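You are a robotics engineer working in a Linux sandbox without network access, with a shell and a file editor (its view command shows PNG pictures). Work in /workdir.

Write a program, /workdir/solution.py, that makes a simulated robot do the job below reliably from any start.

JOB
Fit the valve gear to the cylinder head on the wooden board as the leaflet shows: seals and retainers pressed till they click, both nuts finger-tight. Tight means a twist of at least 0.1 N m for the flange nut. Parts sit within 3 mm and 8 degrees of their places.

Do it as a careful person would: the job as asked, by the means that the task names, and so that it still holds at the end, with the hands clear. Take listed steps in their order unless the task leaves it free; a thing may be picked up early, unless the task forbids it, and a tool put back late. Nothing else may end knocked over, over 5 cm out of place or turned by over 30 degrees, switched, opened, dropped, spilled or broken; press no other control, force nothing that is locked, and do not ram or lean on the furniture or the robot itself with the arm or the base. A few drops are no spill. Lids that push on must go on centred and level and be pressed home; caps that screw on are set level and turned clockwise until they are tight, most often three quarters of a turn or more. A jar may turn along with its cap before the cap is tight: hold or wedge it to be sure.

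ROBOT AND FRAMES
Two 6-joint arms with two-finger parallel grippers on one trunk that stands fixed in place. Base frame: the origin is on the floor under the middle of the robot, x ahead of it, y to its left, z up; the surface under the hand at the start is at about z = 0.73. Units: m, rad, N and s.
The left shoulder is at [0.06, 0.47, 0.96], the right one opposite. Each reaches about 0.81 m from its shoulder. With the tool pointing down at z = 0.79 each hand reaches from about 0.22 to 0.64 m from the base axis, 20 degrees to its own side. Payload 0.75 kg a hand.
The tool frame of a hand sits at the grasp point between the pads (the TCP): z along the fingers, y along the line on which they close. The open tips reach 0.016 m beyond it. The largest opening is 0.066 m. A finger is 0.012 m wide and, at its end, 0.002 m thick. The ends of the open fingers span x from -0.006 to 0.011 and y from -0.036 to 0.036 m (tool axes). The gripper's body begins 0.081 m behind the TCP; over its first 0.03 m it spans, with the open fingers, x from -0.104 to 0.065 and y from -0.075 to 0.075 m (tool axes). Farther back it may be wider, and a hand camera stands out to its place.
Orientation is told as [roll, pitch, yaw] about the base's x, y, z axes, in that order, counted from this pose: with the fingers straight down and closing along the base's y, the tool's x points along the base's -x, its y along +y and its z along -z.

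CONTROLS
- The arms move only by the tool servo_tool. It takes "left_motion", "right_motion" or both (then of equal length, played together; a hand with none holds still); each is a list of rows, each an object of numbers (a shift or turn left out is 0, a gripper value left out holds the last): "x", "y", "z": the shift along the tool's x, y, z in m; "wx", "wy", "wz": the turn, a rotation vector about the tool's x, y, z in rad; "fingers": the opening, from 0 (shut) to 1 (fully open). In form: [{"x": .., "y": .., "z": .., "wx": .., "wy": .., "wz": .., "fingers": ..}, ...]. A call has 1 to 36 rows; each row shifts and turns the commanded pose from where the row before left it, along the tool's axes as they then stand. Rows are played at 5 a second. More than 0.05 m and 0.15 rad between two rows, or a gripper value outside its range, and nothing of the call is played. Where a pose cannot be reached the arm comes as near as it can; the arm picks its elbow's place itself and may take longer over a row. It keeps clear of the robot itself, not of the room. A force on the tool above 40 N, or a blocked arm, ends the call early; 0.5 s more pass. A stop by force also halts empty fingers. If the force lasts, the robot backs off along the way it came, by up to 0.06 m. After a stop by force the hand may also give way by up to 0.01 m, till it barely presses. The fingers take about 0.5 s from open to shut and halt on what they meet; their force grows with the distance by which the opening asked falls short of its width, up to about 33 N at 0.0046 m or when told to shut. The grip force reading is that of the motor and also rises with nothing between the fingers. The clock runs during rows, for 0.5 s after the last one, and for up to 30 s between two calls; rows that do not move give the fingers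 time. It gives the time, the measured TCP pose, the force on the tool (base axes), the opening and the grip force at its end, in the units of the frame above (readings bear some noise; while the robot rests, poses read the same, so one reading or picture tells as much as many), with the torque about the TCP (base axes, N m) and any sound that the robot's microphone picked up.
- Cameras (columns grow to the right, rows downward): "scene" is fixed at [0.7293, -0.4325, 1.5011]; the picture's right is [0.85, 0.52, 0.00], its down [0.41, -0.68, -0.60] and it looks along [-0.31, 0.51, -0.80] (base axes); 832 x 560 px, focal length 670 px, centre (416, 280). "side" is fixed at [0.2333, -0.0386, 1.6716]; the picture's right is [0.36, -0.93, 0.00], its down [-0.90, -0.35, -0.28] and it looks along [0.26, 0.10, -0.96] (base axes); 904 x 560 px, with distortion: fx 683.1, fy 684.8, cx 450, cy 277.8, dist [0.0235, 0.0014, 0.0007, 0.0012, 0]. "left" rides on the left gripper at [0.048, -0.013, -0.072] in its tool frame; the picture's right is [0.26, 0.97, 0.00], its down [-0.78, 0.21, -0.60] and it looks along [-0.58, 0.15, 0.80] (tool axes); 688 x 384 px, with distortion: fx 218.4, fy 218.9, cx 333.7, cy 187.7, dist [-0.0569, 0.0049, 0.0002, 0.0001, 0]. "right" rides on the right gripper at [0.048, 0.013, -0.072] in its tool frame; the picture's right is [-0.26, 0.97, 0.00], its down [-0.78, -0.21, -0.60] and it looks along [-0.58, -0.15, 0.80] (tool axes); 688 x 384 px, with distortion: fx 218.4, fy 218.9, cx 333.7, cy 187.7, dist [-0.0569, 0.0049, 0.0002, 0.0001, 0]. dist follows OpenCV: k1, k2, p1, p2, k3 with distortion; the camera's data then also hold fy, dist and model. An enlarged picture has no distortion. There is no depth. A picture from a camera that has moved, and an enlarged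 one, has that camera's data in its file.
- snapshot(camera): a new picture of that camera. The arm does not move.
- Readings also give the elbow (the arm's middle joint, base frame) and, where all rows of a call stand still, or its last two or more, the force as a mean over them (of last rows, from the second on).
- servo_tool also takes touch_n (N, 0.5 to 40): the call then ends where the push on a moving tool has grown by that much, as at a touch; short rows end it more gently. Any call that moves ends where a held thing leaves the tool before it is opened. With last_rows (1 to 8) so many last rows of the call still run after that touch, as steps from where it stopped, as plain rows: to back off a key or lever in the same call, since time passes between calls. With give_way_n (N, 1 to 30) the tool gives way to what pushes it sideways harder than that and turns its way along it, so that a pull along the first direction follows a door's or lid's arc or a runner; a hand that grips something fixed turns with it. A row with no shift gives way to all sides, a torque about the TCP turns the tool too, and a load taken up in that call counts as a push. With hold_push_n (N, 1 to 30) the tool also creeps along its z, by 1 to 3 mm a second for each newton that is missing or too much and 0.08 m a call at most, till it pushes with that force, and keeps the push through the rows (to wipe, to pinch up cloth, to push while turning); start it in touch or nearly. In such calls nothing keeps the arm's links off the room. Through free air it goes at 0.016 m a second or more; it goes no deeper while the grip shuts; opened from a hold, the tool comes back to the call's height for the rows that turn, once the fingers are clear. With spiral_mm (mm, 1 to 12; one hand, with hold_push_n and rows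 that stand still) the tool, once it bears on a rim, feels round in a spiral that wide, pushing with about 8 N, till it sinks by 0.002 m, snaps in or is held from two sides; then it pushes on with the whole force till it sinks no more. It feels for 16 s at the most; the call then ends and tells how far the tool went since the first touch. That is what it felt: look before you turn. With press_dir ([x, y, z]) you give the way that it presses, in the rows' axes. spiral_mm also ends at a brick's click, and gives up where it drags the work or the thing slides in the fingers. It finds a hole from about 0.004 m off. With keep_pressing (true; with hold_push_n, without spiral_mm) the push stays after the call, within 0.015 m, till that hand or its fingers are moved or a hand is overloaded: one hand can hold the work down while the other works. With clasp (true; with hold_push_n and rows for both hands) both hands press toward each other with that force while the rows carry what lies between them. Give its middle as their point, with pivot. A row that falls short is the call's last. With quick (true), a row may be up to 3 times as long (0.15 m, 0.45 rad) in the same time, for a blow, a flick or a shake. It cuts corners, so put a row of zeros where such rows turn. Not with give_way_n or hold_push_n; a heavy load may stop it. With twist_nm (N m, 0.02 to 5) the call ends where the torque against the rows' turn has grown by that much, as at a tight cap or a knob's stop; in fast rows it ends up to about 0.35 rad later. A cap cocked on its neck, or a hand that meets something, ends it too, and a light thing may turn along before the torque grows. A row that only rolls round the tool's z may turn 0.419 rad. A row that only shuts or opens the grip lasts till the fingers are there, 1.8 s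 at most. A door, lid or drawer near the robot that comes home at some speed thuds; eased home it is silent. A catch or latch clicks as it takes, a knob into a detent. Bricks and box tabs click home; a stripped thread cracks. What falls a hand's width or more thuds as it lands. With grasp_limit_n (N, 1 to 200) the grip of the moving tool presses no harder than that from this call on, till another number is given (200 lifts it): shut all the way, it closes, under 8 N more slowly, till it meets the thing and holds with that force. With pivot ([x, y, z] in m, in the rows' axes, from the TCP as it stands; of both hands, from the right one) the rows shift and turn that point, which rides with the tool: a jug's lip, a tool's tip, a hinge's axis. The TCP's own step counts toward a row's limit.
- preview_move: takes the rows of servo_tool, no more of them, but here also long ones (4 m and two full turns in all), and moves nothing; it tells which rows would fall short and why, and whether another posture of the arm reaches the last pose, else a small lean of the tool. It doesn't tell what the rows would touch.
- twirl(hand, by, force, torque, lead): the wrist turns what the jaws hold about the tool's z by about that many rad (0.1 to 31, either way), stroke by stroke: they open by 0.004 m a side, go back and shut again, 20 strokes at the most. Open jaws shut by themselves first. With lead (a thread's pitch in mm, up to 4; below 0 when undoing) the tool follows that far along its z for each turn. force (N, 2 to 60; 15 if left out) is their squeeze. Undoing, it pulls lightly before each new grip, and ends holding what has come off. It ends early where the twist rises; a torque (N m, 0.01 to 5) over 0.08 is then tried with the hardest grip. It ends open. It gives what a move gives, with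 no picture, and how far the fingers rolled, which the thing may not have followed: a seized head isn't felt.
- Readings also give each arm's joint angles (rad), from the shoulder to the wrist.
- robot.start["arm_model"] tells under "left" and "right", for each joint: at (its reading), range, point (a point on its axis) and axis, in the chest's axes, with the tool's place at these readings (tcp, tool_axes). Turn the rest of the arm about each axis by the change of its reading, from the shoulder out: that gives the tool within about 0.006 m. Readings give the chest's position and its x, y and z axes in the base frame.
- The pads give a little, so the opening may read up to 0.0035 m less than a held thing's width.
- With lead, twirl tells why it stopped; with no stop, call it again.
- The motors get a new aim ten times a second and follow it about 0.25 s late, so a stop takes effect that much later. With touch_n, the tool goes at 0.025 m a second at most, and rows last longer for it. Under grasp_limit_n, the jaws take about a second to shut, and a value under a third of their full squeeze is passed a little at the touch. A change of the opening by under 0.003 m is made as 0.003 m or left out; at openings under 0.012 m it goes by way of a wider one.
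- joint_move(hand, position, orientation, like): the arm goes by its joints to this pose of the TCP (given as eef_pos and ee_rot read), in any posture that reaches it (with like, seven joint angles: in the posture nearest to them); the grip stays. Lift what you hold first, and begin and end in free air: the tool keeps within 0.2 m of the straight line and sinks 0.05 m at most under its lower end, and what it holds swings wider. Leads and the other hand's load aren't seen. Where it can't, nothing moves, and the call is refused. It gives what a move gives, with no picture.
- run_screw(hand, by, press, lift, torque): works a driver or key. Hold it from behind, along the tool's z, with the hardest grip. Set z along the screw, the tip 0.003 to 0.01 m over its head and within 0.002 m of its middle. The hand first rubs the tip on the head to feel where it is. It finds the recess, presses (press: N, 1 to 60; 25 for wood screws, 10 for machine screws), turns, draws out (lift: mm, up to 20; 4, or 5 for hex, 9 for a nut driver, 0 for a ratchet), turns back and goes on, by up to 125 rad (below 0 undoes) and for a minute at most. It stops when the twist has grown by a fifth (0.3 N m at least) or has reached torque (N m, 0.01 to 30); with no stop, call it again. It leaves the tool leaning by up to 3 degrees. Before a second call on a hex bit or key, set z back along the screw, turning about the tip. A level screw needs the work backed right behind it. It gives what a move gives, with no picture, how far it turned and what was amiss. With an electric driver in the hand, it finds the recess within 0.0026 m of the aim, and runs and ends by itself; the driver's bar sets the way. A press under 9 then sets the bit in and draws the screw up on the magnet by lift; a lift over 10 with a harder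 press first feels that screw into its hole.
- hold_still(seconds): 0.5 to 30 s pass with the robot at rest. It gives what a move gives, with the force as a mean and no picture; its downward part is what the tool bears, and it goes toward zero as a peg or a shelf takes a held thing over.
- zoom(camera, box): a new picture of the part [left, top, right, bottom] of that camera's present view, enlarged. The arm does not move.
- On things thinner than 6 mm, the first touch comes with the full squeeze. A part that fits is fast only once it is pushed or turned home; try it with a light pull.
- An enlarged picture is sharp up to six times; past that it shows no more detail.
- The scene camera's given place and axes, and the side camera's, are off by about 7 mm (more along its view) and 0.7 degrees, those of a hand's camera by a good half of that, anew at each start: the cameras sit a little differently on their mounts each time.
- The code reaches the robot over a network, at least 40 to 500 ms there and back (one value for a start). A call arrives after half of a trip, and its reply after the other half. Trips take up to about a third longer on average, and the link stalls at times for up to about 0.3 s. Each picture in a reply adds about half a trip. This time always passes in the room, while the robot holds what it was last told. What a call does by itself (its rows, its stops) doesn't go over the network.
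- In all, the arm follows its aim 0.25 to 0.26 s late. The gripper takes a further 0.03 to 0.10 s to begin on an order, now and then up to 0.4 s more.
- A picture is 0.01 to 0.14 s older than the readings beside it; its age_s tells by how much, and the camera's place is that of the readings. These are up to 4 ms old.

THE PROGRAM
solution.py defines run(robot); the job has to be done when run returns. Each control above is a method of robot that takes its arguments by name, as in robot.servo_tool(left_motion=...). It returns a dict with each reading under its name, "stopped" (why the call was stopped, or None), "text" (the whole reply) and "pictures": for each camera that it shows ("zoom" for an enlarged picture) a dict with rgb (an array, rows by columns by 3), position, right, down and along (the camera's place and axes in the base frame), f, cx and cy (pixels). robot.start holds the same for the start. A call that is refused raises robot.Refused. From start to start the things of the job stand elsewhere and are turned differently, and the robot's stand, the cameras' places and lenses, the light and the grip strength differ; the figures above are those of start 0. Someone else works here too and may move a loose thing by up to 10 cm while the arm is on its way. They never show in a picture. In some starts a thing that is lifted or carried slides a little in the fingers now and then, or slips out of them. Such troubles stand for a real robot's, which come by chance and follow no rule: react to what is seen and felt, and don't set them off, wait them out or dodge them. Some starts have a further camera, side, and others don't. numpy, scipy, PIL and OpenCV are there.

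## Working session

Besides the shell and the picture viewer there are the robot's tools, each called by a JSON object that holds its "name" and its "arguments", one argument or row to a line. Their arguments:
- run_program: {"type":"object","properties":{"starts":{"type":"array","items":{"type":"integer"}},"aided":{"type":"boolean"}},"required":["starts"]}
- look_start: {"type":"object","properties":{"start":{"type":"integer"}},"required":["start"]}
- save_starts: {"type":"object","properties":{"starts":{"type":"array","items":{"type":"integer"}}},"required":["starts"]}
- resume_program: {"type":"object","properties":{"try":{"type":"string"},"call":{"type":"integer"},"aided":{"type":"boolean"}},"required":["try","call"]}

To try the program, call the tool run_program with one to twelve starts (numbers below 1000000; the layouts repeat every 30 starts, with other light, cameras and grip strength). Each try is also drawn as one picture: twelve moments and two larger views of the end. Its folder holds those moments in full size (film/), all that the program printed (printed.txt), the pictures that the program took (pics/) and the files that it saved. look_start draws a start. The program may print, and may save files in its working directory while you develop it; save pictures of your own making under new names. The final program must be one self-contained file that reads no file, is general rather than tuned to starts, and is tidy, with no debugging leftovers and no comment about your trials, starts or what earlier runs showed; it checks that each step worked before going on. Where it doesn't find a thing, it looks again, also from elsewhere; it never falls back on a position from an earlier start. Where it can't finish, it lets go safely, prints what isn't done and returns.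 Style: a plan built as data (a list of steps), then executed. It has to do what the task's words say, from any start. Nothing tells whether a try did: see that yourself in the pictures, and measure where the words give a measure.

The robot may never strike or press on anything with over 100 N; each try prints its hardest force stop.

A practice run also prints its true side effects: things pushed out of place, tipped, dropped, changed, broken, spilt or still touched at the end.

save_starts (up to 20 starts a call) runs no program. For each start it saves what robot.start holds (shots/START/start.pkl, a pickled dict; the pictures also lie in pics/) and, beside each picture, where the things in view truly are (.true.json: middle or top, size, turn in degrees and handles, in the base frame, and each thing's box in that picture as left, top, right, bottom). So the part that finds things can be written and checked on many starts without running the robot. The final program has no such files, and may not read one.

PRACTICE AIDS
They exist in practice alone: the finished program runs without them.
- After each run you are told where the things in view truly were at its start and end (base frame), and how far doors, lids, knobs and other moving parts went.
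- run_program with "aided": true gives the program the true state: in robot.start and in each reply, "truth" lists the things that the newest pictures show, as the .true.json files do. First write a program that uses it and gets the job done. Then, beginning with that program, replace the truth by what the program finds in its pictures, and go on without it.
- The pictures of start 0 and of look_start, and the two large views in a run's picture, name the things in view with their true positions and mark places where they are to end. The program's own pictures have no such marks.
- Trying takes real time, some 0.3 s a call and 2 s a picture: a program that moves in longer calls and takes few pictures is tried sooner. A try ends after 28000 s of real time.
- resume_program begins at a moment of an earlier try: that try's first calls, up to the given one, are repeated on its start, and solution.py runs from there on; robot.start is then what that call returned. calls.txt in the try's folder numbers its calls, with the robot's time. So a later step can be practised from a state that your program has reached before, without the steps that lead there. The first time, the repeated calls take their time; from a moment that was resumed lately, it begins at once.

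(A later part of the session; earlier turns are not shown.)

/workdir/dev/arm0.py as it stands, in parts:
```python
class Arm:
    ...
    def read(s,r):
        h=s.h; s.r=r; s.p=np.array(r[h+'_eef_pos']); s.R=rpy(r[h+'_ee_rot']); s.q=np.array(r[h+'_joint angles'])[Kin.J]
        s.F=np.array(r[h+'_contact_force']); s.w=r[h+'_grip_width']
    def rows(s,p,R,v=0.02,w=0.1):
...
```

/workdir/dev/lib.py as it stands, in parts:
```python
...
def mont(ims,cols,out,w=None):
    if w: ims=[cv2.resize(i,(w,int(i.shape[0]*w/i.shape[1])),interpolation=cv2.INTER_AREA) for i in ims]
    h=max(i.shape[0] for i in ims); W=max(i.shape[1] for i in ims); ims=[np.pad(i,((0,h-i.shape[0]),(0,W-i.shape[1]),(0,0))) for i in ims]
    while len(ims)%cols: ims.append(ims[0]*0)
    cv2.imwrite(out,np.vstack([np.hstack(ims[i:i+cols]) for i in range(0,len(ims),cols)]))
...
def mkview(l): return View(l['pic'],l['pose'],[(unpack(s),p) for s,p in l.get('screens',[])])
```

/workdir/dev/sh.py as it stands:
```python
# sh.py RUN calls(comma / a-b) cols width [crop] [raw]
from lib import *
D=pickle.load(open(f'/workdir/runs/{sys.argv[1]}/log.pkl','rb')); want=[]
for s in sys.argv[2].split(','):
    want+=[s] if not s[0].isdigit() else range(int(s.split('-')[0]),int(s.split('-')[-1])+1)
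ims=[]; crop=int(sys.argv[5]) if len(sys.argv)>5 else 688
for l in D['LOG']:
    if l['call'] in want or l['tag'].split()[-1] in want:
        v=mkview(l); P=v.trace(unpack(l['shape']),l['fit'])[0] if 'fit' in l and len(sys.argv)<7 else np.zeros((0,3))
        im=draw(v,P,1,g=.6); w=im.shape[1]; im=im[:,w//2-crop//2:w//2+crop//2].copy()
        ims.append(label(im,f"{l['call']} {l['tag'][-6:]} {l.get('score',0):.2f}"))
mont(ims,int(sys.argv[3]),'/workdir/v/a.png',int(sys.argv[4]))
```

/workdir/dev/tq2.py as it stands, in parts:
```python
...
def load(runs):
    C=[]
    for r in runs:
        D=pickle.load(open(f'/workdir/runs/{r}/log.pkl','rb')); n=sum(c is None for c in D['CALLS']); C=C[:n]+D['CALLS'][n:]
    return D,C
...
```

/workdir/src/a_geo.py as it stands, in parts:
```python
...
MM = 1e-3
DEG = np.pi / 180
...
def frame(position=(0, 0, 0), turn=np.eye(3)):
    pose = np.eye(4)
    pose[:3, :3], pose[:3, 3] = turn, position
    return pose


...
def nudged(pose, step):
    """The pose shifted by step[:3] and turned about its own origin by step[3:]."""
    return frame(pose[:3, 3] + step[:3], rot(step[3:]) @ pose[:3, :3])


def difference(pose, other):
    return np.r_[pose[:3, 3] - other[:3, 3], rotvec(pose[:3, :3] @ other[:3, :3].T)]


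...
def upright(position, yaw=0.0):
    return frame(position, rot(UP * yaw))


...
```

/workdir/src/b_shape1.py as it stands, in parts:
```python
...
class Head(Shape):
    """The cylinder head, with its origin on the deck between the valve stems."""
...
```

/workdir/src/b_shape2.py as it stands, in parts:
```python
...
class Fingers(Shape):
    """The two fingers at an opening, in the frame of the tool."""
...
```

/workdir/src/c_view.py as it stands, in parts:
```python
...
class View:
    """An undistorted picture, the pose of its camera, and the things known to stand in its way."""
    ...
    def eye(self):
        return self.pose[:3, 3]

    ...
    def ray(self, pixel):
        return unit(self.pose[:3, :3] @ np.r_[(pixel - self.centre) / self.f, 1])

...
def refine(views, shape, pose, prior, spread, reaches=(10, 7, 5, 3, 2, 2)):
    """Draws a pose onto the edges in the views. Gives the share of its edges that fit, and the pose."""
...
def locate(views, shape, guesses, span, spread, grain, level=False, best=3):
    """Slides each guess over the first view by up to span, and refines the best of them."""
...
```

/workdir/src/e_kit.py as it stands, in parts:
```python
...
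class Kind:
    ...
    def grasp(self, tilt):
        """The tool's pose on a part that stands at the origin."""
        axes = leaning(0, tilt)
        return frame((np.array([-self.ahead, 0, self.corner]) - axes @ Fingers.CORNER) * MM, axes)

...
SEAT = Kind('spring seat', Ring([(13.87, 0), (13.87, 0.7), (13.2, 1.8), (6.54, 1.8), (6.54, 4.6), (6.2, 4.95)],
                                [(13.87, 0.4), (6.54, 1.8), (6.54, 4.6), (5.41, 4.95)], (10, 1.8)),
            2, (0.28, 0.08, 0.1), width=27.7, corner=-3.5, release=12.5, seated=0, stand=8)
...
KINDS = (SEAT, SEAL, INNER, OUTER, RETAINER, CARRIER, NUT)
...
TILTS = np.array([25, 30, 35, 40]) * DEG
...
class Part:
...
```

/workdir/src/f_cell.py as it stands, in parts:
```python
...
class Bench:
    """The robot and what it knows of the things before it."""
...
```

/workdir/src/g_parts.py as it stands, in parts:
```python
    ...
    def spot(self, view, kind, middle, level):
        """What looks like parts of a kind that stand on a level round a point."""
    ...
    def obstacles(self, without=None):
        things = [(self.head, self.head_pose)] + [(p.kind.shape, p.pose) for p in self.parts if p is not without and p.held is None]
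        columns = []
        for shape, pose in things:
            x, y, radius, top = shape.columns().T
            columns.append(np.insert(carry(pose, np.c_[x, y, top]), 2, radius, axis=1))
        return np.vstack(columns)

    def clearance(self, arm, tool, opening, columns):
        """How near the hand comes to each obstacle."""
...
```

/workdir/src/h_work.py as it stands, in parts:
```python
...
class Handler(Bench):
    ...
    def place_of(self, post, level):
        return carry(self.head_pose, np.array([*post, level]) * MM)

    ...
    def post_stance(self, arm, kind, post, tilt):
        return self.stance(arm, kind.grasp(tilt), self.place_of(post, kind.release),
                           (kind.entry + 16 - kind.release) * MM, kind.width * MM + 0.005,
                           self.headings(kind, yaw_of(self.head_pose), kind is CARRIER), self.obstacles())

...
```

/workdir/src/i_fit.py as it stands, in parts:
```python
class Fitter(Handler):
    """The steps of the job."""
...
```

View /workdir/v/b.png

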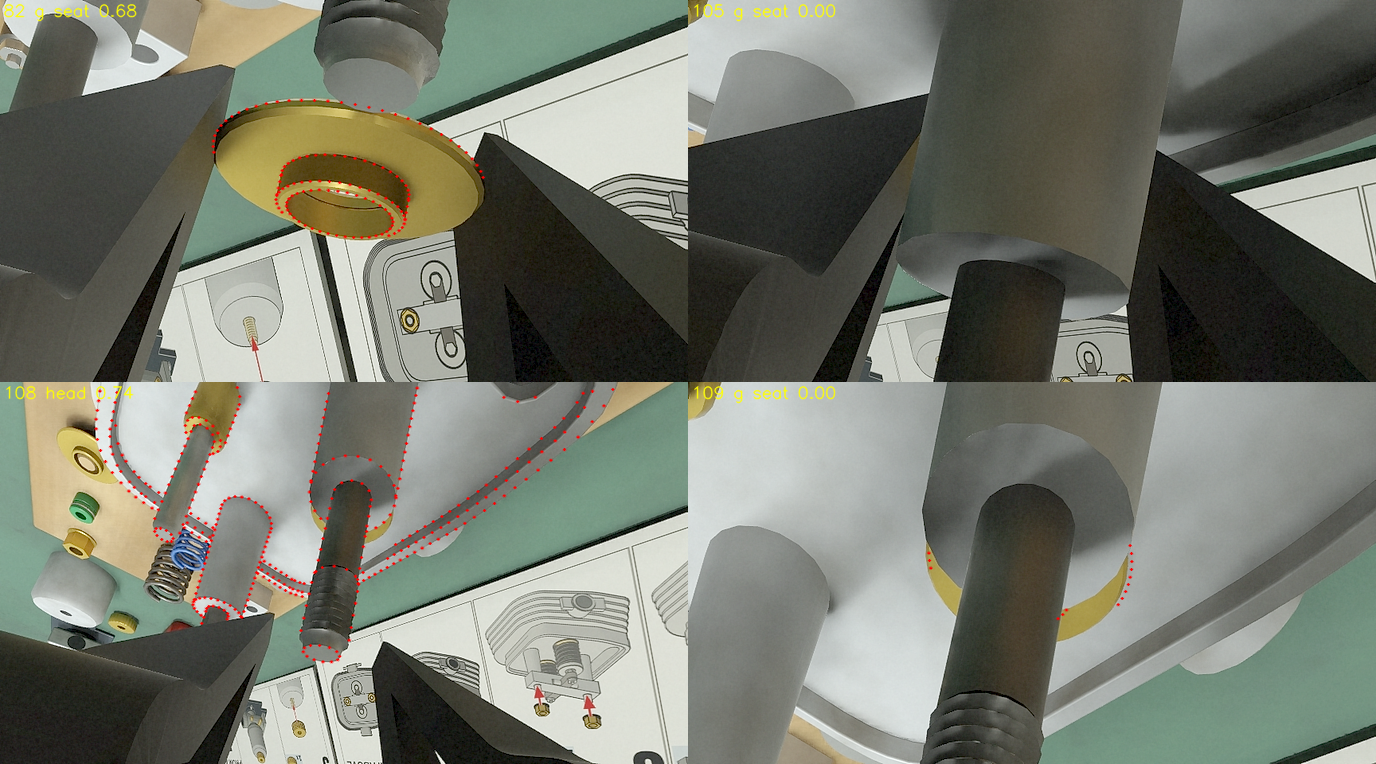

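View /workdir/v/a.png

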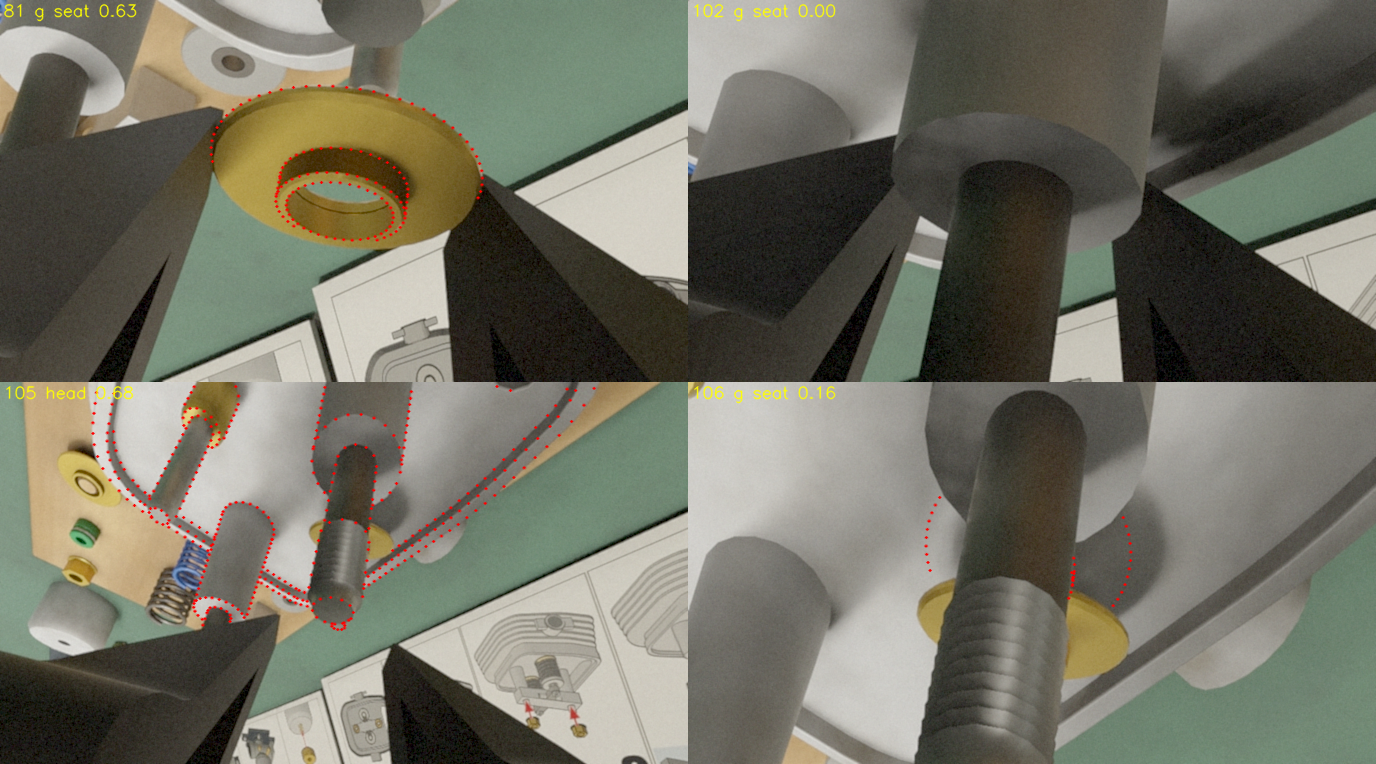

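```bash
cd /workdir && ls runs/024_start1 runs/024_start1/film; cat runs/024_start1/printed.txt | head -20; cd dev; python3 sh.py 024_start2 over 3 620; cat ../runs/024_start0/notes.txt | grep -v hover | grep -v "nut\b" | grep -v turn | cut -c1-130 | sed -n 1,400p | grep -E "seated|down|TROUBLE|press|HEARD|choose|touch"
```

```text
runs/024_start1:
calls.txt
film
film.png
log.pkl
notes.txt
pics
printed.txt
solution.py

runs/024_start1/film:
00_0s.png
01_13s.png
02_36s.png
03_47s.png
04_72s.png
05_84s.png
06_104s.png
07_120s.png
08_149s.png
09_171s.png
10_202s.png
11_223s.png
 105 head 0.68 [ 0.   0.2  0.2 -0.3 -0.   0.3]
 106 seated 0.16 [23.3 -0.6 -1.1] [ 6.4 -3.5]
 106 TROUBLE the spring seat is not seen in its place
  80 choose spring seat (24.0, 0.0) [(4.4, 'l', 30, 297), (4.6, 'l', 35, 297), (4.8, 'r', 35, 63)]
 113 down True [24.  -0.1  8.9] lag -4.5
 117 seated 0.77 [24.1 -0.1 -0.3] [-18.8 -23.1]
 117 choose spring seat (-24.0, 0.0) [(3.3, 'r', 30, 15), (3.6, 'r', 35, 15), (4.1, 'r', 25, 15)]
 155 down True [-23.6  -0.5  12.2] lag -0.1
 159 seated 0.66 [-23.9  -0.3  -0.3] [  0.5 -15.6]
 159 choose stem seal (24.0, 0.0) [(3.2, 'l', 30, 309), (3.4, 'l', 35, 309), (3.4, 'r', 35, 51)]
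 192 down True [23.7 -0.3 13.4] lag -5.5
 196 seated 0.62 [23.7 -0.2 11.3] [-6.2 -4. ]
 196 MARK 3 press stem seal
 203 touch [ 0.8 -1.  -0.1] 0.0066
 204 press 8 [ 0.8 -1.  -0.5] [-6.73, 5.24, 9.21]
 205 HEARD snap
 205 press 12 [ 0.6 -0.7 -1.8] [7.44, -6.18, 14.17]
 208 choose stem seal (-24.0, 0.0) [(2.6, 'r', 30, 27), (2.8, 'r', 25, 27), (2.9, 'r', 35, 27)]
 243 down True [-23.9  -0.2  14.6] lag 6.3
 247 seated 0.54 [-24.1   0.1  11.2] [ -3.4 -12. ]
 247 MARK 5 press stem seal
 254 touch [0.6 0.4 1.1] 0.0075
 255 press 8 [0.8 0.5 0.6] [3.69, 5.77, 10.46]
 256 press 12 [ 0.5 -0.1  0.5] [-0.16, 1.04, 13.04]
 257 press 16 [0.5 0.1 0.3] [8.32, 11.04, 17.12]
 258 press 20 [ 0.5 -0.   0.1] [4.83, 7.23, 20.19]
 259 HEARD snap
 259 press 24 [ 0.2 -0.1 -0.8] [7.32, 9.77, 21.21]
 262 choose inner spring (24.0, 0.0) [(3.0, 'l', 30, 309), (3.0, 'l', 35, 303), (3.5, 'l', 40, 303)]
 299 down False [24.6 -0.9 17. ] lag 2.0
 311 down True [23.4  0.   2.6] lag -0.3
 315 seated 0.58 [24.3 -0.1  1.5] [3.4 1.1]
 315 choose inner spring (-24.0, 0.0) [(2.5, 'r', 30, 21), (3.0, 'r', 25, 27), (3.1, 'r', 35, 27)]
 353 down True [-25.   -0.1   2.8] lag 0.2
 357 seated 0.47 [-24.3  -0.3   1.9] [ 4.  -0.7]
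 357 choose outer spring (24.0, 0.0) [(3.3, 'l', 35, 297), (3.4, 'l', 30, 309), (3.8, 'r', 35, 45)]
 388 down False [25.5 -2.3 35.5] lag 10.6
 405 down True [24.5 -1.2  3.9] lag 0.5
 409 seated 0.54 [23.8 -0.5  2.1] [-4.8  7.1]
 409 choose outer spring (-24.0, 0.0) [(2.7, 'r', 30, 21), (3.1, 'r', 35, 27), (3.4, 'r', 25, 21)]
 449 down True [-25.9  -1.5   1.7] lag -6.4
 453 seated 0.45 [-25.2  -1.1   1.8] [ 8.8 -6.2]
 453 choose retainer (24.0, 0.0) [(2.5, 'l', 35, 309), (2.7, 'l', 30, 309), (3.1, 'r', 35, 51)]
 482 down True [23.8 -0.3 33.3] lag -0.5
 486 seated 0.64 [23.9 -0.4 32.1] [0.4 3.1]
 486 MARK 11 press retainer
 496 touch [ 0.9 -0.9  0.2] 0.0129
 497 press 8 [ 0.9 -1.  -0. ] [-2.83, 3.16, 9.84]
 498 press 12 [ 0.8 -0.8 -0.1] [-7.01, 6.59, 11.98]
 499 HEARD snap
 499 press 16 [ 0.7 -0.6 -1.1] [8.75, -7.25, 18.08]
 502 choose retainer (-24.0, 0.0) [(2.6, 'r', 30, 21), (2.7, 'r', 25, 39), (3.0, 'r', 35, 27)]
 532 down True [-24.1  -0.6  33. ] lag 0.6
 536 seated 0.63 [-23.9  -0.2  32.7] [-5.9  5.4]
 536 MARK 13 press retainer
 543 touch [-0.5 -0.3  1.3] 0.0129
 544 press 8 [-0.5 -0.6  0.8] [-8.24, -10.6, 8.64]
 545 press 12 [-0.7 -0.7  0.6] [-4.83, -5.21, 12.15]
 546 press 16 [-1.2 -0.5  0.1] [-5.02, -5.77, 15.39]
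 547 press 20 [-1.2 -0.6 -0.2] [-7.21, -9.5, 17.24]
 548 HEARD snap
 548 press 24 [-1.7 -0.6 -0.9] [-1.56, -3.08, 20.67]
 551 choose rocker carrier (0.0, 0.0) [(4.7, 'r', 40, 90), (4.8, 'r', 35, 90)]
 575 down False [ 1.7 -0.7 71.8] lag 5.7
 595 down True [-0.4 -0.3 39.8] lag 4.1
 599 seated 0.72 [ 0.3 -0.4 39.7] [ 4.  -4.6]
 627 down True [-0.1 31.4 67.2] lag -2.1
 631 seated 0.71 [ 0.4 31.8 65.5] [-0.8 -0.1]
 921 down True [  0.1 -32.5  65.9] lag -0.6
 925 seated 0.73 [  0.1 -32.1  65.9] [2.9 5.1]
```

View /workdir/v/a.png

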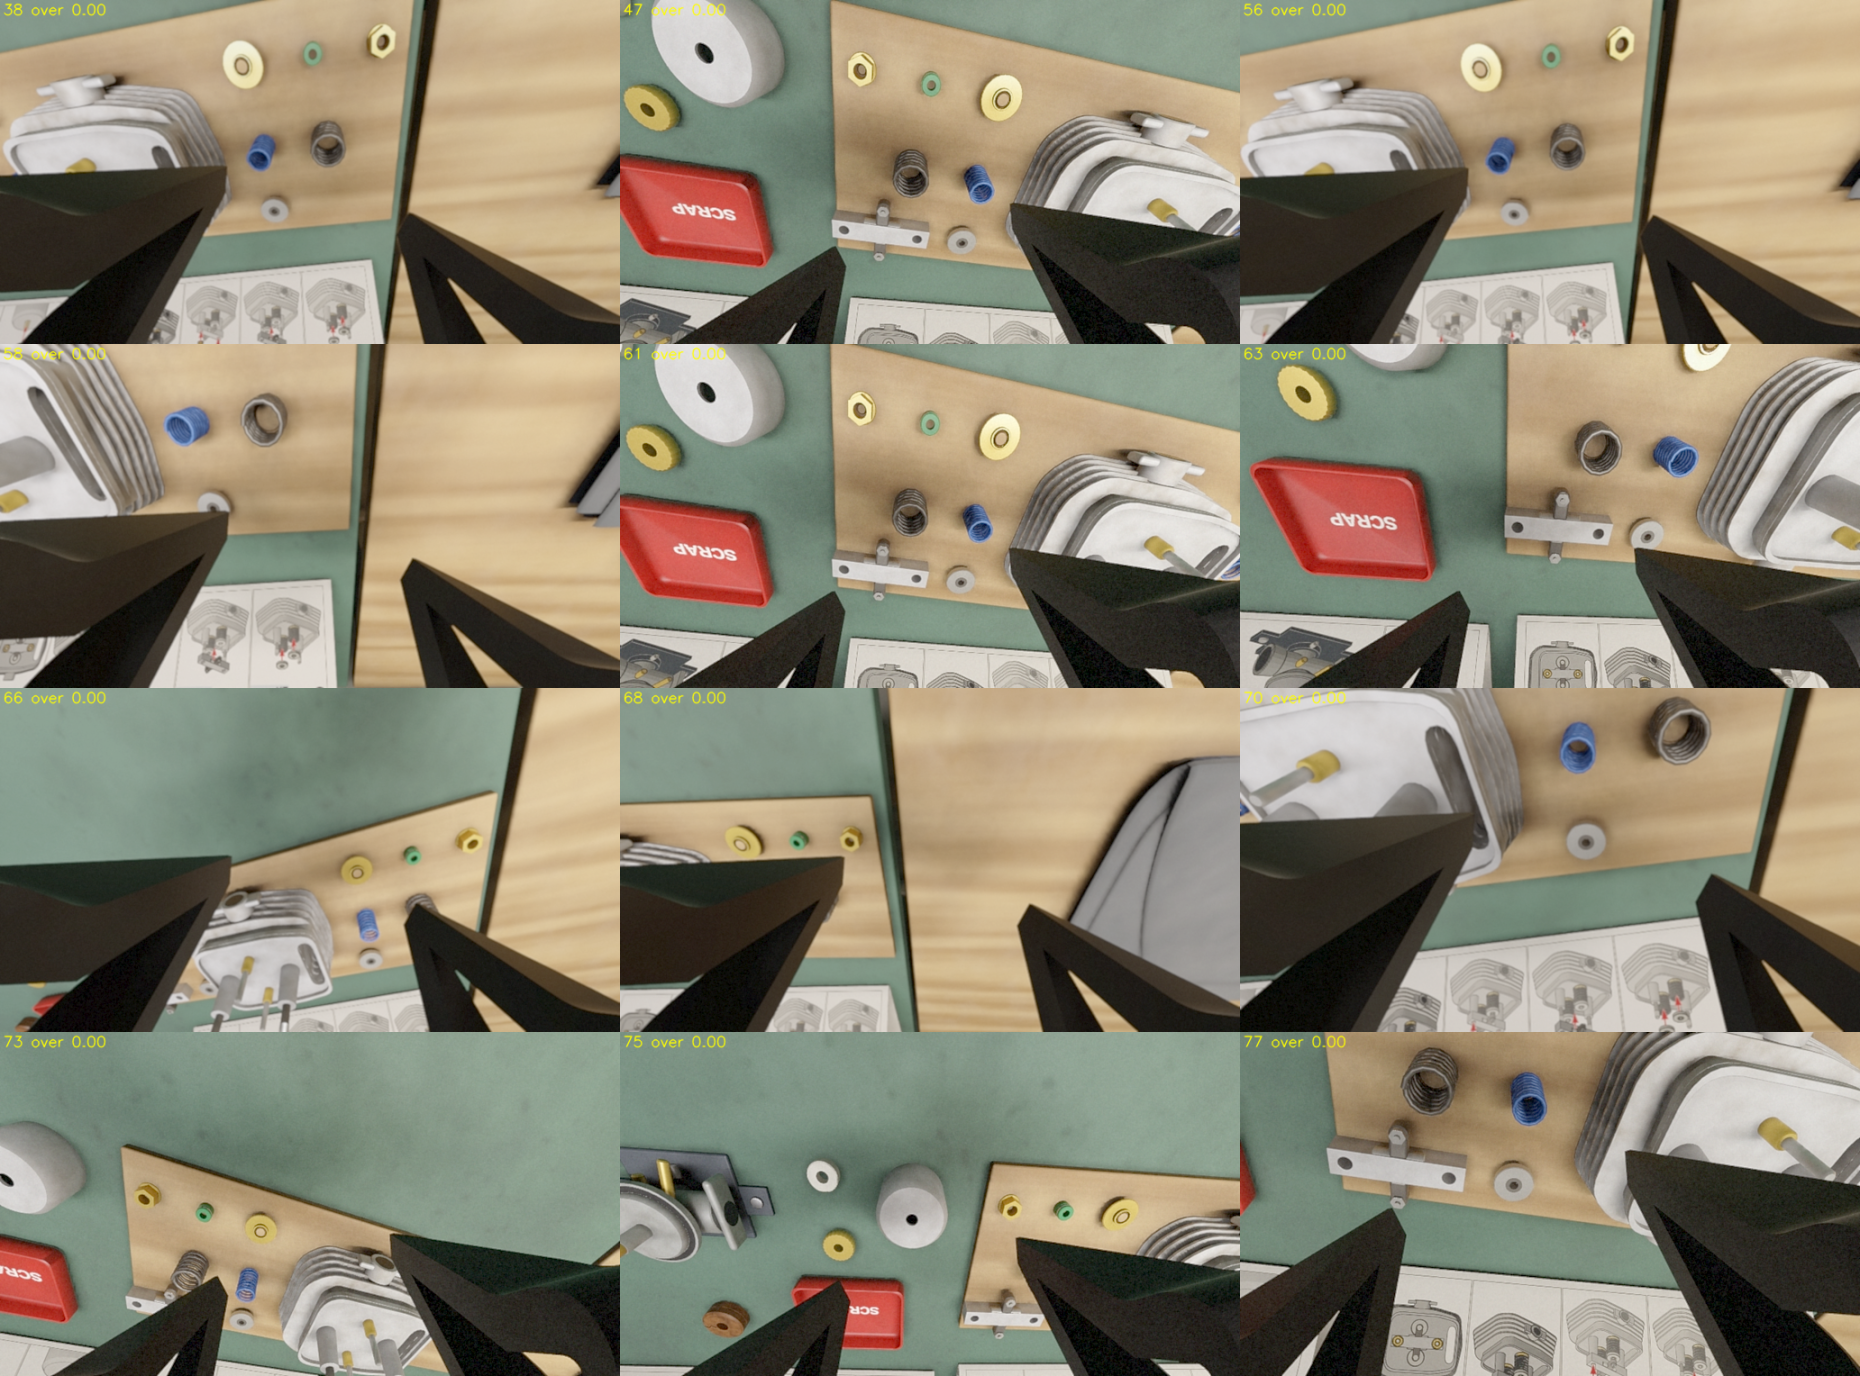

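```bash
cd /workdir/dev && cat > t29.py <<'E'
from lib import *
D=pickle.load(open(f'/workdir/runs/{sys.argv[1]}/log.pkl','rb'))
st=D['STATES'][[k for k in D['STATES']][0]]
print([(KINDS[p[0]].name,np.round(p[1][:2,3]*1e3).tolist(),round(p[2],2)) for p in st['parts']])
B=Bench.__new__(Bench); B.head_pose=st['head']; B.board=st['board']
for l in D['LOG']:
    if l['tag']=='over':
        v=mkview(l); r=v.ray(v.size/2); mid=v.eye+r*(B.board-v.eye[2])/r[2]
        t=time.time(); f=[p for k in KINDS for p in B.spot(v,k,mid,B.board+k.stand*MM)]
        print(l['call'],round(time.time()-t,1),[(p.kind.name[:2]+p.kind.name[-2:],*np.round(p.pose[:2,3]*1e3).astype(int).tolist(),round(p.score,2)) for p in f])
E
python3 t29.py 024_start2
```

```text
[('rocker carrier', [594.0, -173.0], 0.81), ('retainer', [597.0, -98.0], 0.67), ('flange nut', [479.0, -194.0], 0.64), ('retainer', [479.0, -102.0], 0.63), ('stem seal', [479.0, -149.0], 0.63), ('flange nut', [482.0, 216.0], 0.61), ('stem seal', [482.0, 170.0], 0.57), ('outer spring', [535.0, -154.0], 0.56), ('spring seat', [480.0, 122.0], 0.49), ('inner spring', [536.0, -102.0], 0.46), ('inner spring', [538.0, 122.0], 0.44), ('outer spring', [537.0, 176.0], 0.43)]
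38 1.3 [('spat', 480, 123, 0.35), ('inng', 538, 122, 0.38), ('oung', 538, 176, 0.44), ('reer', 598, 118, 0.52), ('reer', 480, 123, 0.64), ('reer', 689, 202, 0.32), ('roer', 679, 172, 0.32), ('roer', 711, 209, 0.33), ('roer', 717, 210, 0.32), ('roer', 684, 26, 0.34), ('flut', 481, 216, 0.39)]
47 1.3 [('spat', 479, -102, 0.55), ('stal', 479, -149, 0.31), ('inng', 536, -101, 0.41), ('oung', 536, -155, 0.52), ('oung', 532, -155, 0.39), ('reer', 597, -98, 0.62), ('reer', 479, -102, 0.58), ('roer', 594, -173, 0.81), ('roer', 594, -159, 0.52), ('roer', 594, -179, 0.53), ('roer', 594, -167, 0.55), ('roer', 594, -187, 0.46), ('flut', 479, -195, 0.52)]
56 1.3 [('spat', 480, 123, 0.36), ('inng', 538, 122, 0.38), ('oung', 537, 176, 0.44), ('reer', 598, 118, 0.51), ('reer', 480, 123, 0.62), ('reer', 689, 203, 0.31), ('reer', 591, 123, 0.31), ('roer', 711, 209, 0.31), ('roer', 683, 26, 0.31), ('flut', 481, 216, 0.44)]
58 1.3 [('inng', 538, 122, 0.43), ('oung', 538, 176, 0.4), ('reer', 599, 119, 0.61), ('reer', 764, 190, 0.37), ('reer', 541, 173, 0.3), ('roer', 717, 209, 0.39), ('roer', 717, 64, 0.49)]
61 1.4 [('spat', 479, -102, 0.57), ('inng', 536, -101, 0.42), ('oung', 536, -155, 0.5), ('reer', 597, -98, 0.61), ('reer', 479, -102, 0.63), ('reer', 599, -142, 0.31), ('roer', 594, -173, 0.81), ('roer', 594, -159, 0.51), ('roer', 594, -179, 0.54), ('roer', 594, -167, 0.54), ('roer', 594, -187, 0.46), ('flut', 479, -195, 0.49)]
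63 1.3 [('inng', 536, -102, 0.46), ('inng', 537, -96, 0.33), ('oung', 536, -155, 0.38), ('reer', 597, -98, 0.67), ('reer', 594, -106, 0.3), ('reer', 719, -246, 0.41), ('roer', 595, -173, 0.8), ('roer', 594, -159, 0.44), ('roer', 594, -179, 0.53), ('roer', 594, -187, 0.45)]
66 1.2 [('spat', 480, 122, 0.49), ('stal', 481, 170, 0.54), ('stal', 476, 168, 0.43), ('inng', 537, 122, 0.33), ('reer', 597, 118, 0.5), ('reer', 588, 118, 0.39), ('flut', 480, 215, 0.61), ('flut', 479, 121, 0.36)]
68 1.3 [('spat', 479, 217, 0.35), ('stal', 482, 170, 0.57), ('roer', 530, 429, 0.34), ('roer', 525, 429, 0.34), ('roer', 519, 430, 0.32), ('flut', 482, 216, 0.61)]
70 1.3 [('inng', 537, 123, 0.41), ('oung', 537, 175, 0.38), ('reer', 598, 118, 0.61), ('reer', 698, -41, 0.32), ('reer', 767, 203, 0.33), ('roer', 543, -63, 0.31)]
73 1.3 [('spat', 479, -101, 0.56), ('spat', 477, -193, 0.34), ('stal', 480, -149, 0.63), ('stal', 475, -148, 0.48), ('inng', 537, -101, 0.43), ('inng', 530, -102, 0.35), ('oung', 536, -154, 0.56), ('oung', 530, -153, 0.45), ('reer', 597, -98, 0.59), ('reer', 553, -160, 0.53), ('reer', 588, -98, 0.43), ('reer', 600, -205, 0.37), ('reer', 592, -105, 0.38), ('flut', 479, -102, 0.41), ('flut', 479, -194, 0.63)]
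75 1.4 [('spat', 477, -195, 0.33), ('stal', 479, -150, 0.62), ('oung', 581, -213, 0.32), ('reer', 602, -138, 0.43), ('reer', 460, -338, 0.32), ('reer', 603, -203, 0.38), ('reer', 483, -393, 0.34), ('reer', 604, -208, 0.4), ('roer', 594, -173, 0.75), ('roer', 594, -178, 0.55), ('roer', 594, -167, 0.53), ('roer', 594, -187, 0.45), ('roer', 594, -159, 0.51), ('flut', 479, -194, 0.64)]
77 1.3 [('inng', 536, -102, 0.46), ('oung', 536, -155, 0.52), ('oung', 531, -154, 0.34), ('reer', 597, -98, 0.65), ('reer', 693, 60, 0.3), ('roer', 595, -173, 0.81), ('roer', 595, -179, 0.5), ('roer', 595, -167, 0.51), ('roer', 595, -159, 0.47), ('roer', 595, -187, 0.42)]
```

```bash
cd /workdir && ls runs/024_start3/pics | head -60 | tr '\n' ' '; sed -n 38,48p runs/024_start3/calls.txt | cut -c1-120; cat > dev/t30.py <<'E'
from lib import *
D=pickle.load(open(f'/workdir/runs/024_start1/log.pkl','rb'))
st=D['STATES'][[k for k in D['STATES']][0]]
class R: start=D['start']
B=Fitter(R); B.head_pose=st['head']; B.board=st['board']; B.parts=[Part(KINDS[k],*r) for k,*r in st['parts']]
for a,d in zip(B.arms,st['arms']): a.__dict__.update(d)
for rel in (12.5,9,6):
  SEAT.release=rel
  for post in Head.STEMS:
    for arm in B.arms:
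        out=[]
        for tilt in TILTS:
            c,h=B.post_stance(arm,SEAT,post,tilt)
            cols=B.obstacles(); pl=B.place_of(post,rel); cols=cols[np.hypot(*(cols[:,:2]-pl[:2]).T)>.003]
            room=B.clearance(arm,upright(pl,h)@SEAT.grasp(tilt),SEAT.width*MM+.005,cols)
            out.append((round(float(c),1),round(h/DEG)%360,round(room.min()*1e3,1),int(cols[room.argmin(),3]*1e3-B.head_pose[2,3]*1e3)))
        print(rel,post,arm.name,out)
E
cd dev; python3 t30.py
```

```text
000_left.json 000_left.png 000_right.json 000_right.png 000_scene.json 000_scene.png 000_side.json 000_side.png 004_zoom.json 004_zoom.png 005_zoom.json 005_zoom.png 008_zoom.json 008_zoom.png 010_zoom.json 010_zoom.png 013_zoom.json 013_zoom.png 016_zoom.json 016_zoom.png 018_zoom.json 018_zoom.png 021_zoom.json 021_zoom.png 024_zoom.json 024_zoom.png 026_zoom.json 026_zoom.png 031_zoom.json 031_zoom.png 033_zoom.json 033_zoom.png 036_zoom.json 036_zoom.png 039_zoom.json 039_zoom.png 041_zoom.json 041_zoom.png 044_zoom.json 044_zoom.png 047_zoom.json 047_zoom.png 050_zoom.json 050_zoom.png 054_zoom.json 054_zoom.png 056_zoom.json 056_zoom.png 058_zoom.json 058_zoom.png 065_zoom.json 065_zoom.png 067_zoom.json 067_zoom.png 069_zoom.json 069_zoom.png 076_zoom.json 076_zoom.png 078_zoom.json 078_zoom.png 38 91.8 s servo_tool
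39 96.5 s servo_tool
40 96.7 s zoom
41 98.0 s servo_tool
42 98.1 s zoom
43 99.5 s servo_tool
44 99.6 s zoom
45 101.2 s servo_tool
46 102.5 s servo_tool
47 106.0 s servo_tool
48 110.7 s servo_tool
12.5 (-24.0, 0.0) left [(0.9, 352, np.float64(6.0), 40), (0.5, 352, np.float64(8.5), 40), (0.6, 346, np.float64(8.1), 40), (0.9, 346, np.float64(9.0), 0)]
12.5 (-24.0, 0.0) right [(4.6, 28, np.float64(0.6), 70), (1.6, 16, np.float64(5.8), 40), (0.9, 16, np.float64(8.1), 40), (0.9, 22, np.float64(7.6), 40)]
12.5 (24.0, 0.0) left [(5.4, 310, np.float64(0.1), 46), (1.7, 298, np.float64(3.5), 46), (1.4, 298, np.float64(3.3), 46), (1.4, 298, np.float64(3.9), 46)]
12.5 (24.0, 0.0) right [(inf, 0, np.float64(-5.7), 40), (inf, 0, np.float64(-7.7), 40), (3.1, 64, np.float64(3.3), 46), (1.4, 64, np.float64(3.9), 46)]
9 (-24.0, 0.0) left [(1.0, 352, np.float64(5.5), 0), (0.8, 346, np.float64(5.5), 0), (0.8, 340, np.float64(5.5), 0), (1.1, 334, np.float64(5.1), 40)]
9 (-24.0, 0.0) right [(4.9, 28, np.float64(0.3), 40), (1.7, 16, np.float64(5.5), 0), (1.0, 22, np.float64(5.5), 0), (1.1, 28, np.float64(5.1), 40)]
9 (24.0, 0.0) left [(5.6, 316, np.float64(-0.5), 70), (2.4, 298, np.float64(1.8), 46), (1.8, 298, np.float64(2.3), 46), (1.9, 298, np.float64(2.5), 46)]
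9 (24.0, 0.0) right [(inf, 0, np.float64(-5.7), 40), (inf, 0, np.float64(-7.7), 40), (3.5, 64, np.float64(2.3), 46), (1.9, 64, np.float64(2.5), 46)]
6 (-24.0, 0.0) left [(1.6, 346, np.float64(2.5), 0), (1.5, 340, np.float64(2.5), 0), (1.6, 334, np.float64(2.5), 0), (1.9, 334, np.float64(2.5), 0)]
6 (-24.0, 0.0) right [(6.5, 28, np.float64(-1.1), 40), (2.0, 22, np.float64(2.5), 0), (1.7, 28, np.float64(2.5), 0), (1.8, 34, np.float64(2.3), 40)]
6 (24.0, 0.0) left [(6.6, 316, np.float64(-1.3), 40), (2.5, 298, np.float64(1.7), 46), (2.1, 298, np.float64(1.9), 44), (2.2, 298, np.float64(1.9), 46)]
6 (24.0, 0.0) right [(inf, 0, np.float64(-8.4), 40), (inf, 0, np.float64(-8.5), 40), (3.7, 64, np.float64(1.9), 44), (2.2, 64, np.float64(1.9), 46)]
```

```bash
cd /workdir/dev && cat > t31.py <<'E'
from lib import *
ims=[cv2.imread(f'/workdir/runs/024_start3/pics/{n}_zoom.png') for n in ('039','041','047','050')]
mont(ims,2,'/workdir/v/a.png',600)
E
python3 t31.py
```

```text
(no output)
```

View /workdir/v/a.png

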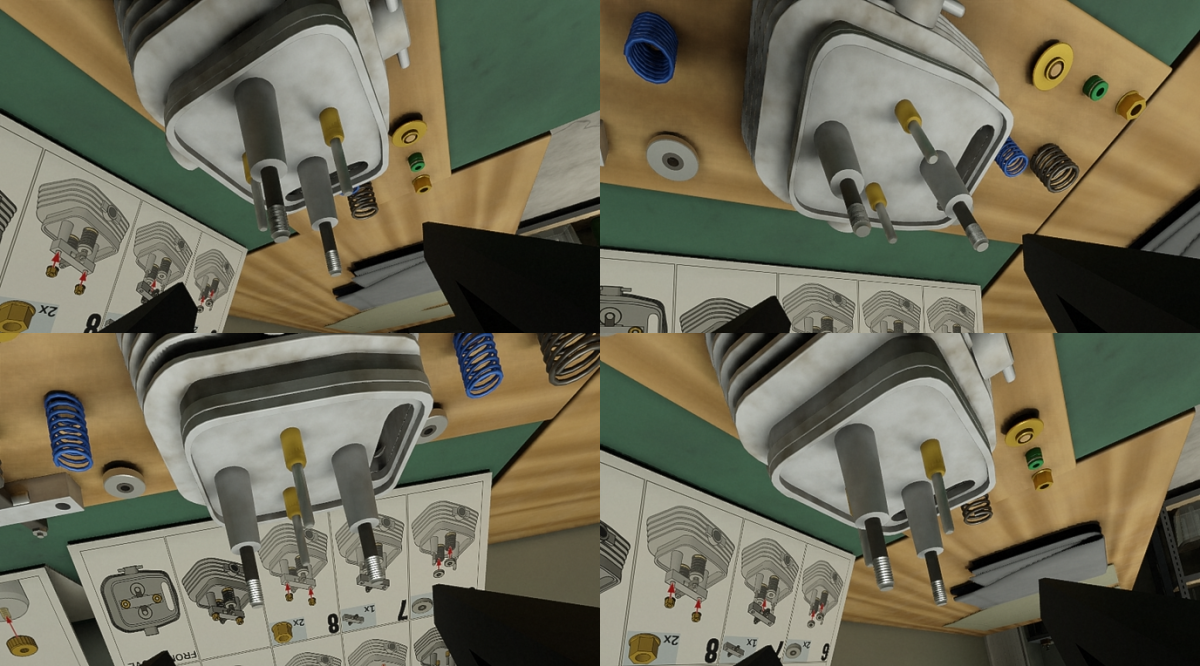

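```bash
cd /workdir/dev && sed -i "s/('039','041','047','050')/('056','058','067','069')/" t31.py && python3 t31.py
```

```text
(no output)
```

View /workdir/v/a.png

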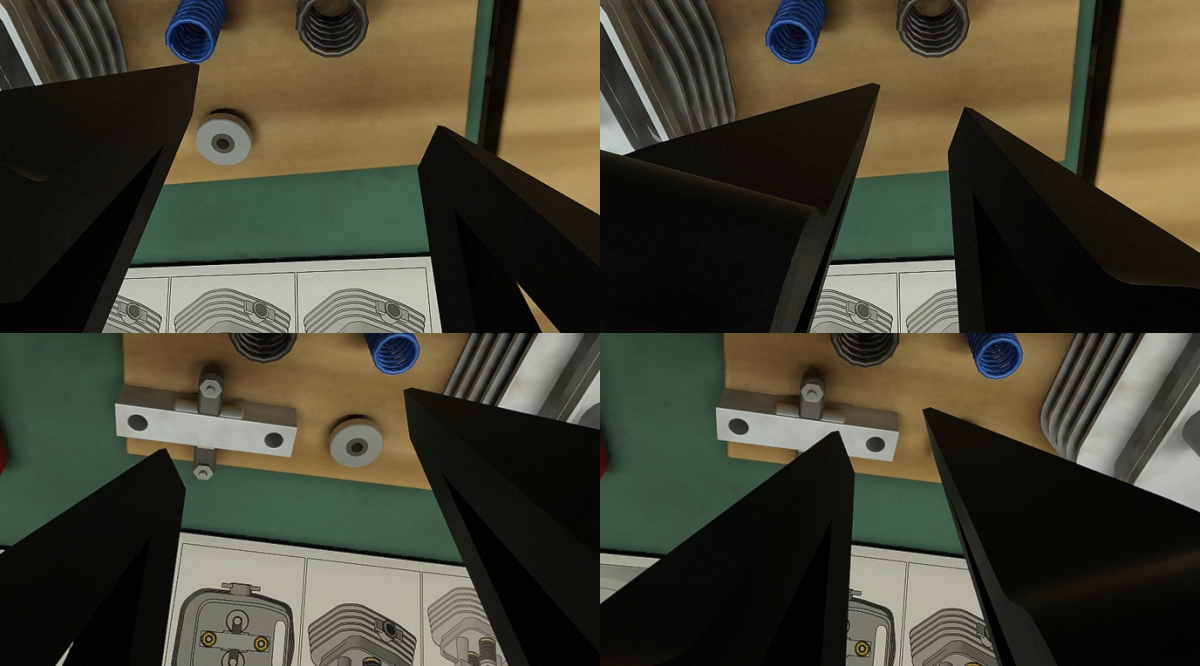

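```bash
cd /workdir/dev && cat > t31.py <<'E'
from lib import *
for run in range(4):
    D=pickle.load(open(f'/workdir/runs/024_start{run}/log.pkl','rb'))
    st=D['STATES'][[k for k in D['STATES']][0]]
    zs=[i for i,c in enumerate(D['CALLS']) if c[0]=='zoom']; fs=sorted(glob.glob(f'/workdir/runs/024_start{run}/pics/*_zoom.png'),key=lambda s:int(os.path.basename(s).split('_')[0]))
    ends=[int(n.split()[0]) for n in D['NOTES'] if n.split()[1]=='fingers']
    for k,e in enumerate(ends):
        a=st['arms'][k]
        for c in (e-3,e-1):
            f=fs[zs.index(c)]; p=json.load(open(f[:-3]+'json')); p['rgb']=cv2.imread(f)[...,::-1]
            w=D['CALLS'][c-1][2][a['name']+'_grip_width']; F=Fingers(w)
            v=View(p,nudged(a['mount'],a['errors'][6:12]))
            sp=[0.001]*3+[0.004]*3
            s0,p0=refine([v],F,np.eye(4),np.eye(4),sp,(16,12,8,6,4,3,2,2))
            s1,p1=locate([v],F,[frame([0,0,z]) for z in (-.003,0,.003)],0.007,sp,0.0004,True)
            s2,p2=refine([v],F,p1,np.eye(4),[0.002]*3+[0.004]*3,(4,3,2,2))
            print(run,k,round(w,3),[(round(s,2),np.round(difference(p,np.eye(4))*1e3,1).tolist()) for s,p in ((s0,p0),(s2,p2))])
E
python3 t31.py
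```

```text
0 0 0.045 [(0.71, [0.4, -0.9, 0.5, -2.7, -1.3, 3.0]), (0.71, [0.4, -0.9, 0.5, -2.7, -1.3, 2.9])]
0 0 0.016 [(0.85, [0.5, -0.9, 0.3, -3.6, -2.1, 0.6]), (0.85, [0.5, -0.9, 0.3, -3.5, -2.0, 0.6])]
0 1 0.045 [(0.64, [-0.3, 0.3, 1.5, 1.2, -1.4, -0.8]), (0.64, [-0.3, 0.3, 1.5, 1.4, -1.3, -0.6])]
0 1 0.016 [(0.64, [0.0, 0.4, 0.7, 0.2, -1.8, -0.8]), (0.65, [-0.0, 0.4, 0.8, 0.3, -1.7, -0.8])]
1 0 0.045 [(0.69, [1.2, -0.8, 1.2, 0.2, -1.4, 0.2]), (0.69, [1.2, -0.8, 1.2, 0.1, -1.3, 0.1])]
1 0 0.016 [(0.7, [1.0, -0.8, 1.6, -1.1, -2.5, -0.8]), (0.7, [0.9, -0.7, 1.8, -1.5, -2.1, -0.8])]
1 1 0.045 [(0.65, [-0.7, -0.8, 1.5, -4.0, -0.0, 1.3]), (0.65, [-0.7, -0.8, 1.5, -3.9, -0.0, 1.3])]
1 1 0.016 [(0.68, [-0.8, -0.8, 1.6, -3.3, -1.0, 2.2]), (0.68, [-1.0, -0.9, 2.1, -2.8, -0.9, 1.9])]
2 0 0.045 [(0.68, [0.3, 0.3, 1.4, 1.0, -1.0, -2.0]), (0.68, [0.3, 0.3, 1.5, 0.8, -1.0, -2.1])]
2 0 0.016 [(0.7, [0.5, 0.1, 0.8, -0.9, -1.0, -2.4]), (0.71, [0.5, 0.2, 0.9, -1.1, -1.0, -2.6])]
2 1 0.045 [(0.69, [0.4, -0.6, 2.2, 1.3, -2.6, -4.7]), (0.69, [0.4, -0.6, 2.2, 1.5, -2.4, -4.5])]
2 1 0.016 [(0.71, [0.8, -0.4, 1.2, 2.5, -2.7, 0.2]), (0.72, [0.7, -0.5, 1.6, 3.2, -2.3, -0.1])]
3 0 0.045 [(0.26, [-0.0, -0.5, -0.1, 0.6, -0.1, 0.8]), (0.71, [0.4, 2.1, 1.6, 2.7, -2.2, 2.1])]
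3 0 0.016 [(0.22, [0.5, 1.1, -0.1, -0.3, 0.7, 0.2]), (0.76, [0.1, 2.2, 2.2, 2.0, -3.5, -0.8])]
3 1 0.045 [(0.67, [1.1, -1.1, 2.3, 0.1, -1.1, 0.0]), (0.68, [1.1, -1.1, 2.3, -0.8, -0.7, -0.6])]
3 1 0.016 [(0.71, [0.9, -1.2, 2.4, -1.2, -1.9, 3.3]), (0.71, [0.8, -1.2, 2.7, -0.8, -1.3, 3.6])]
```

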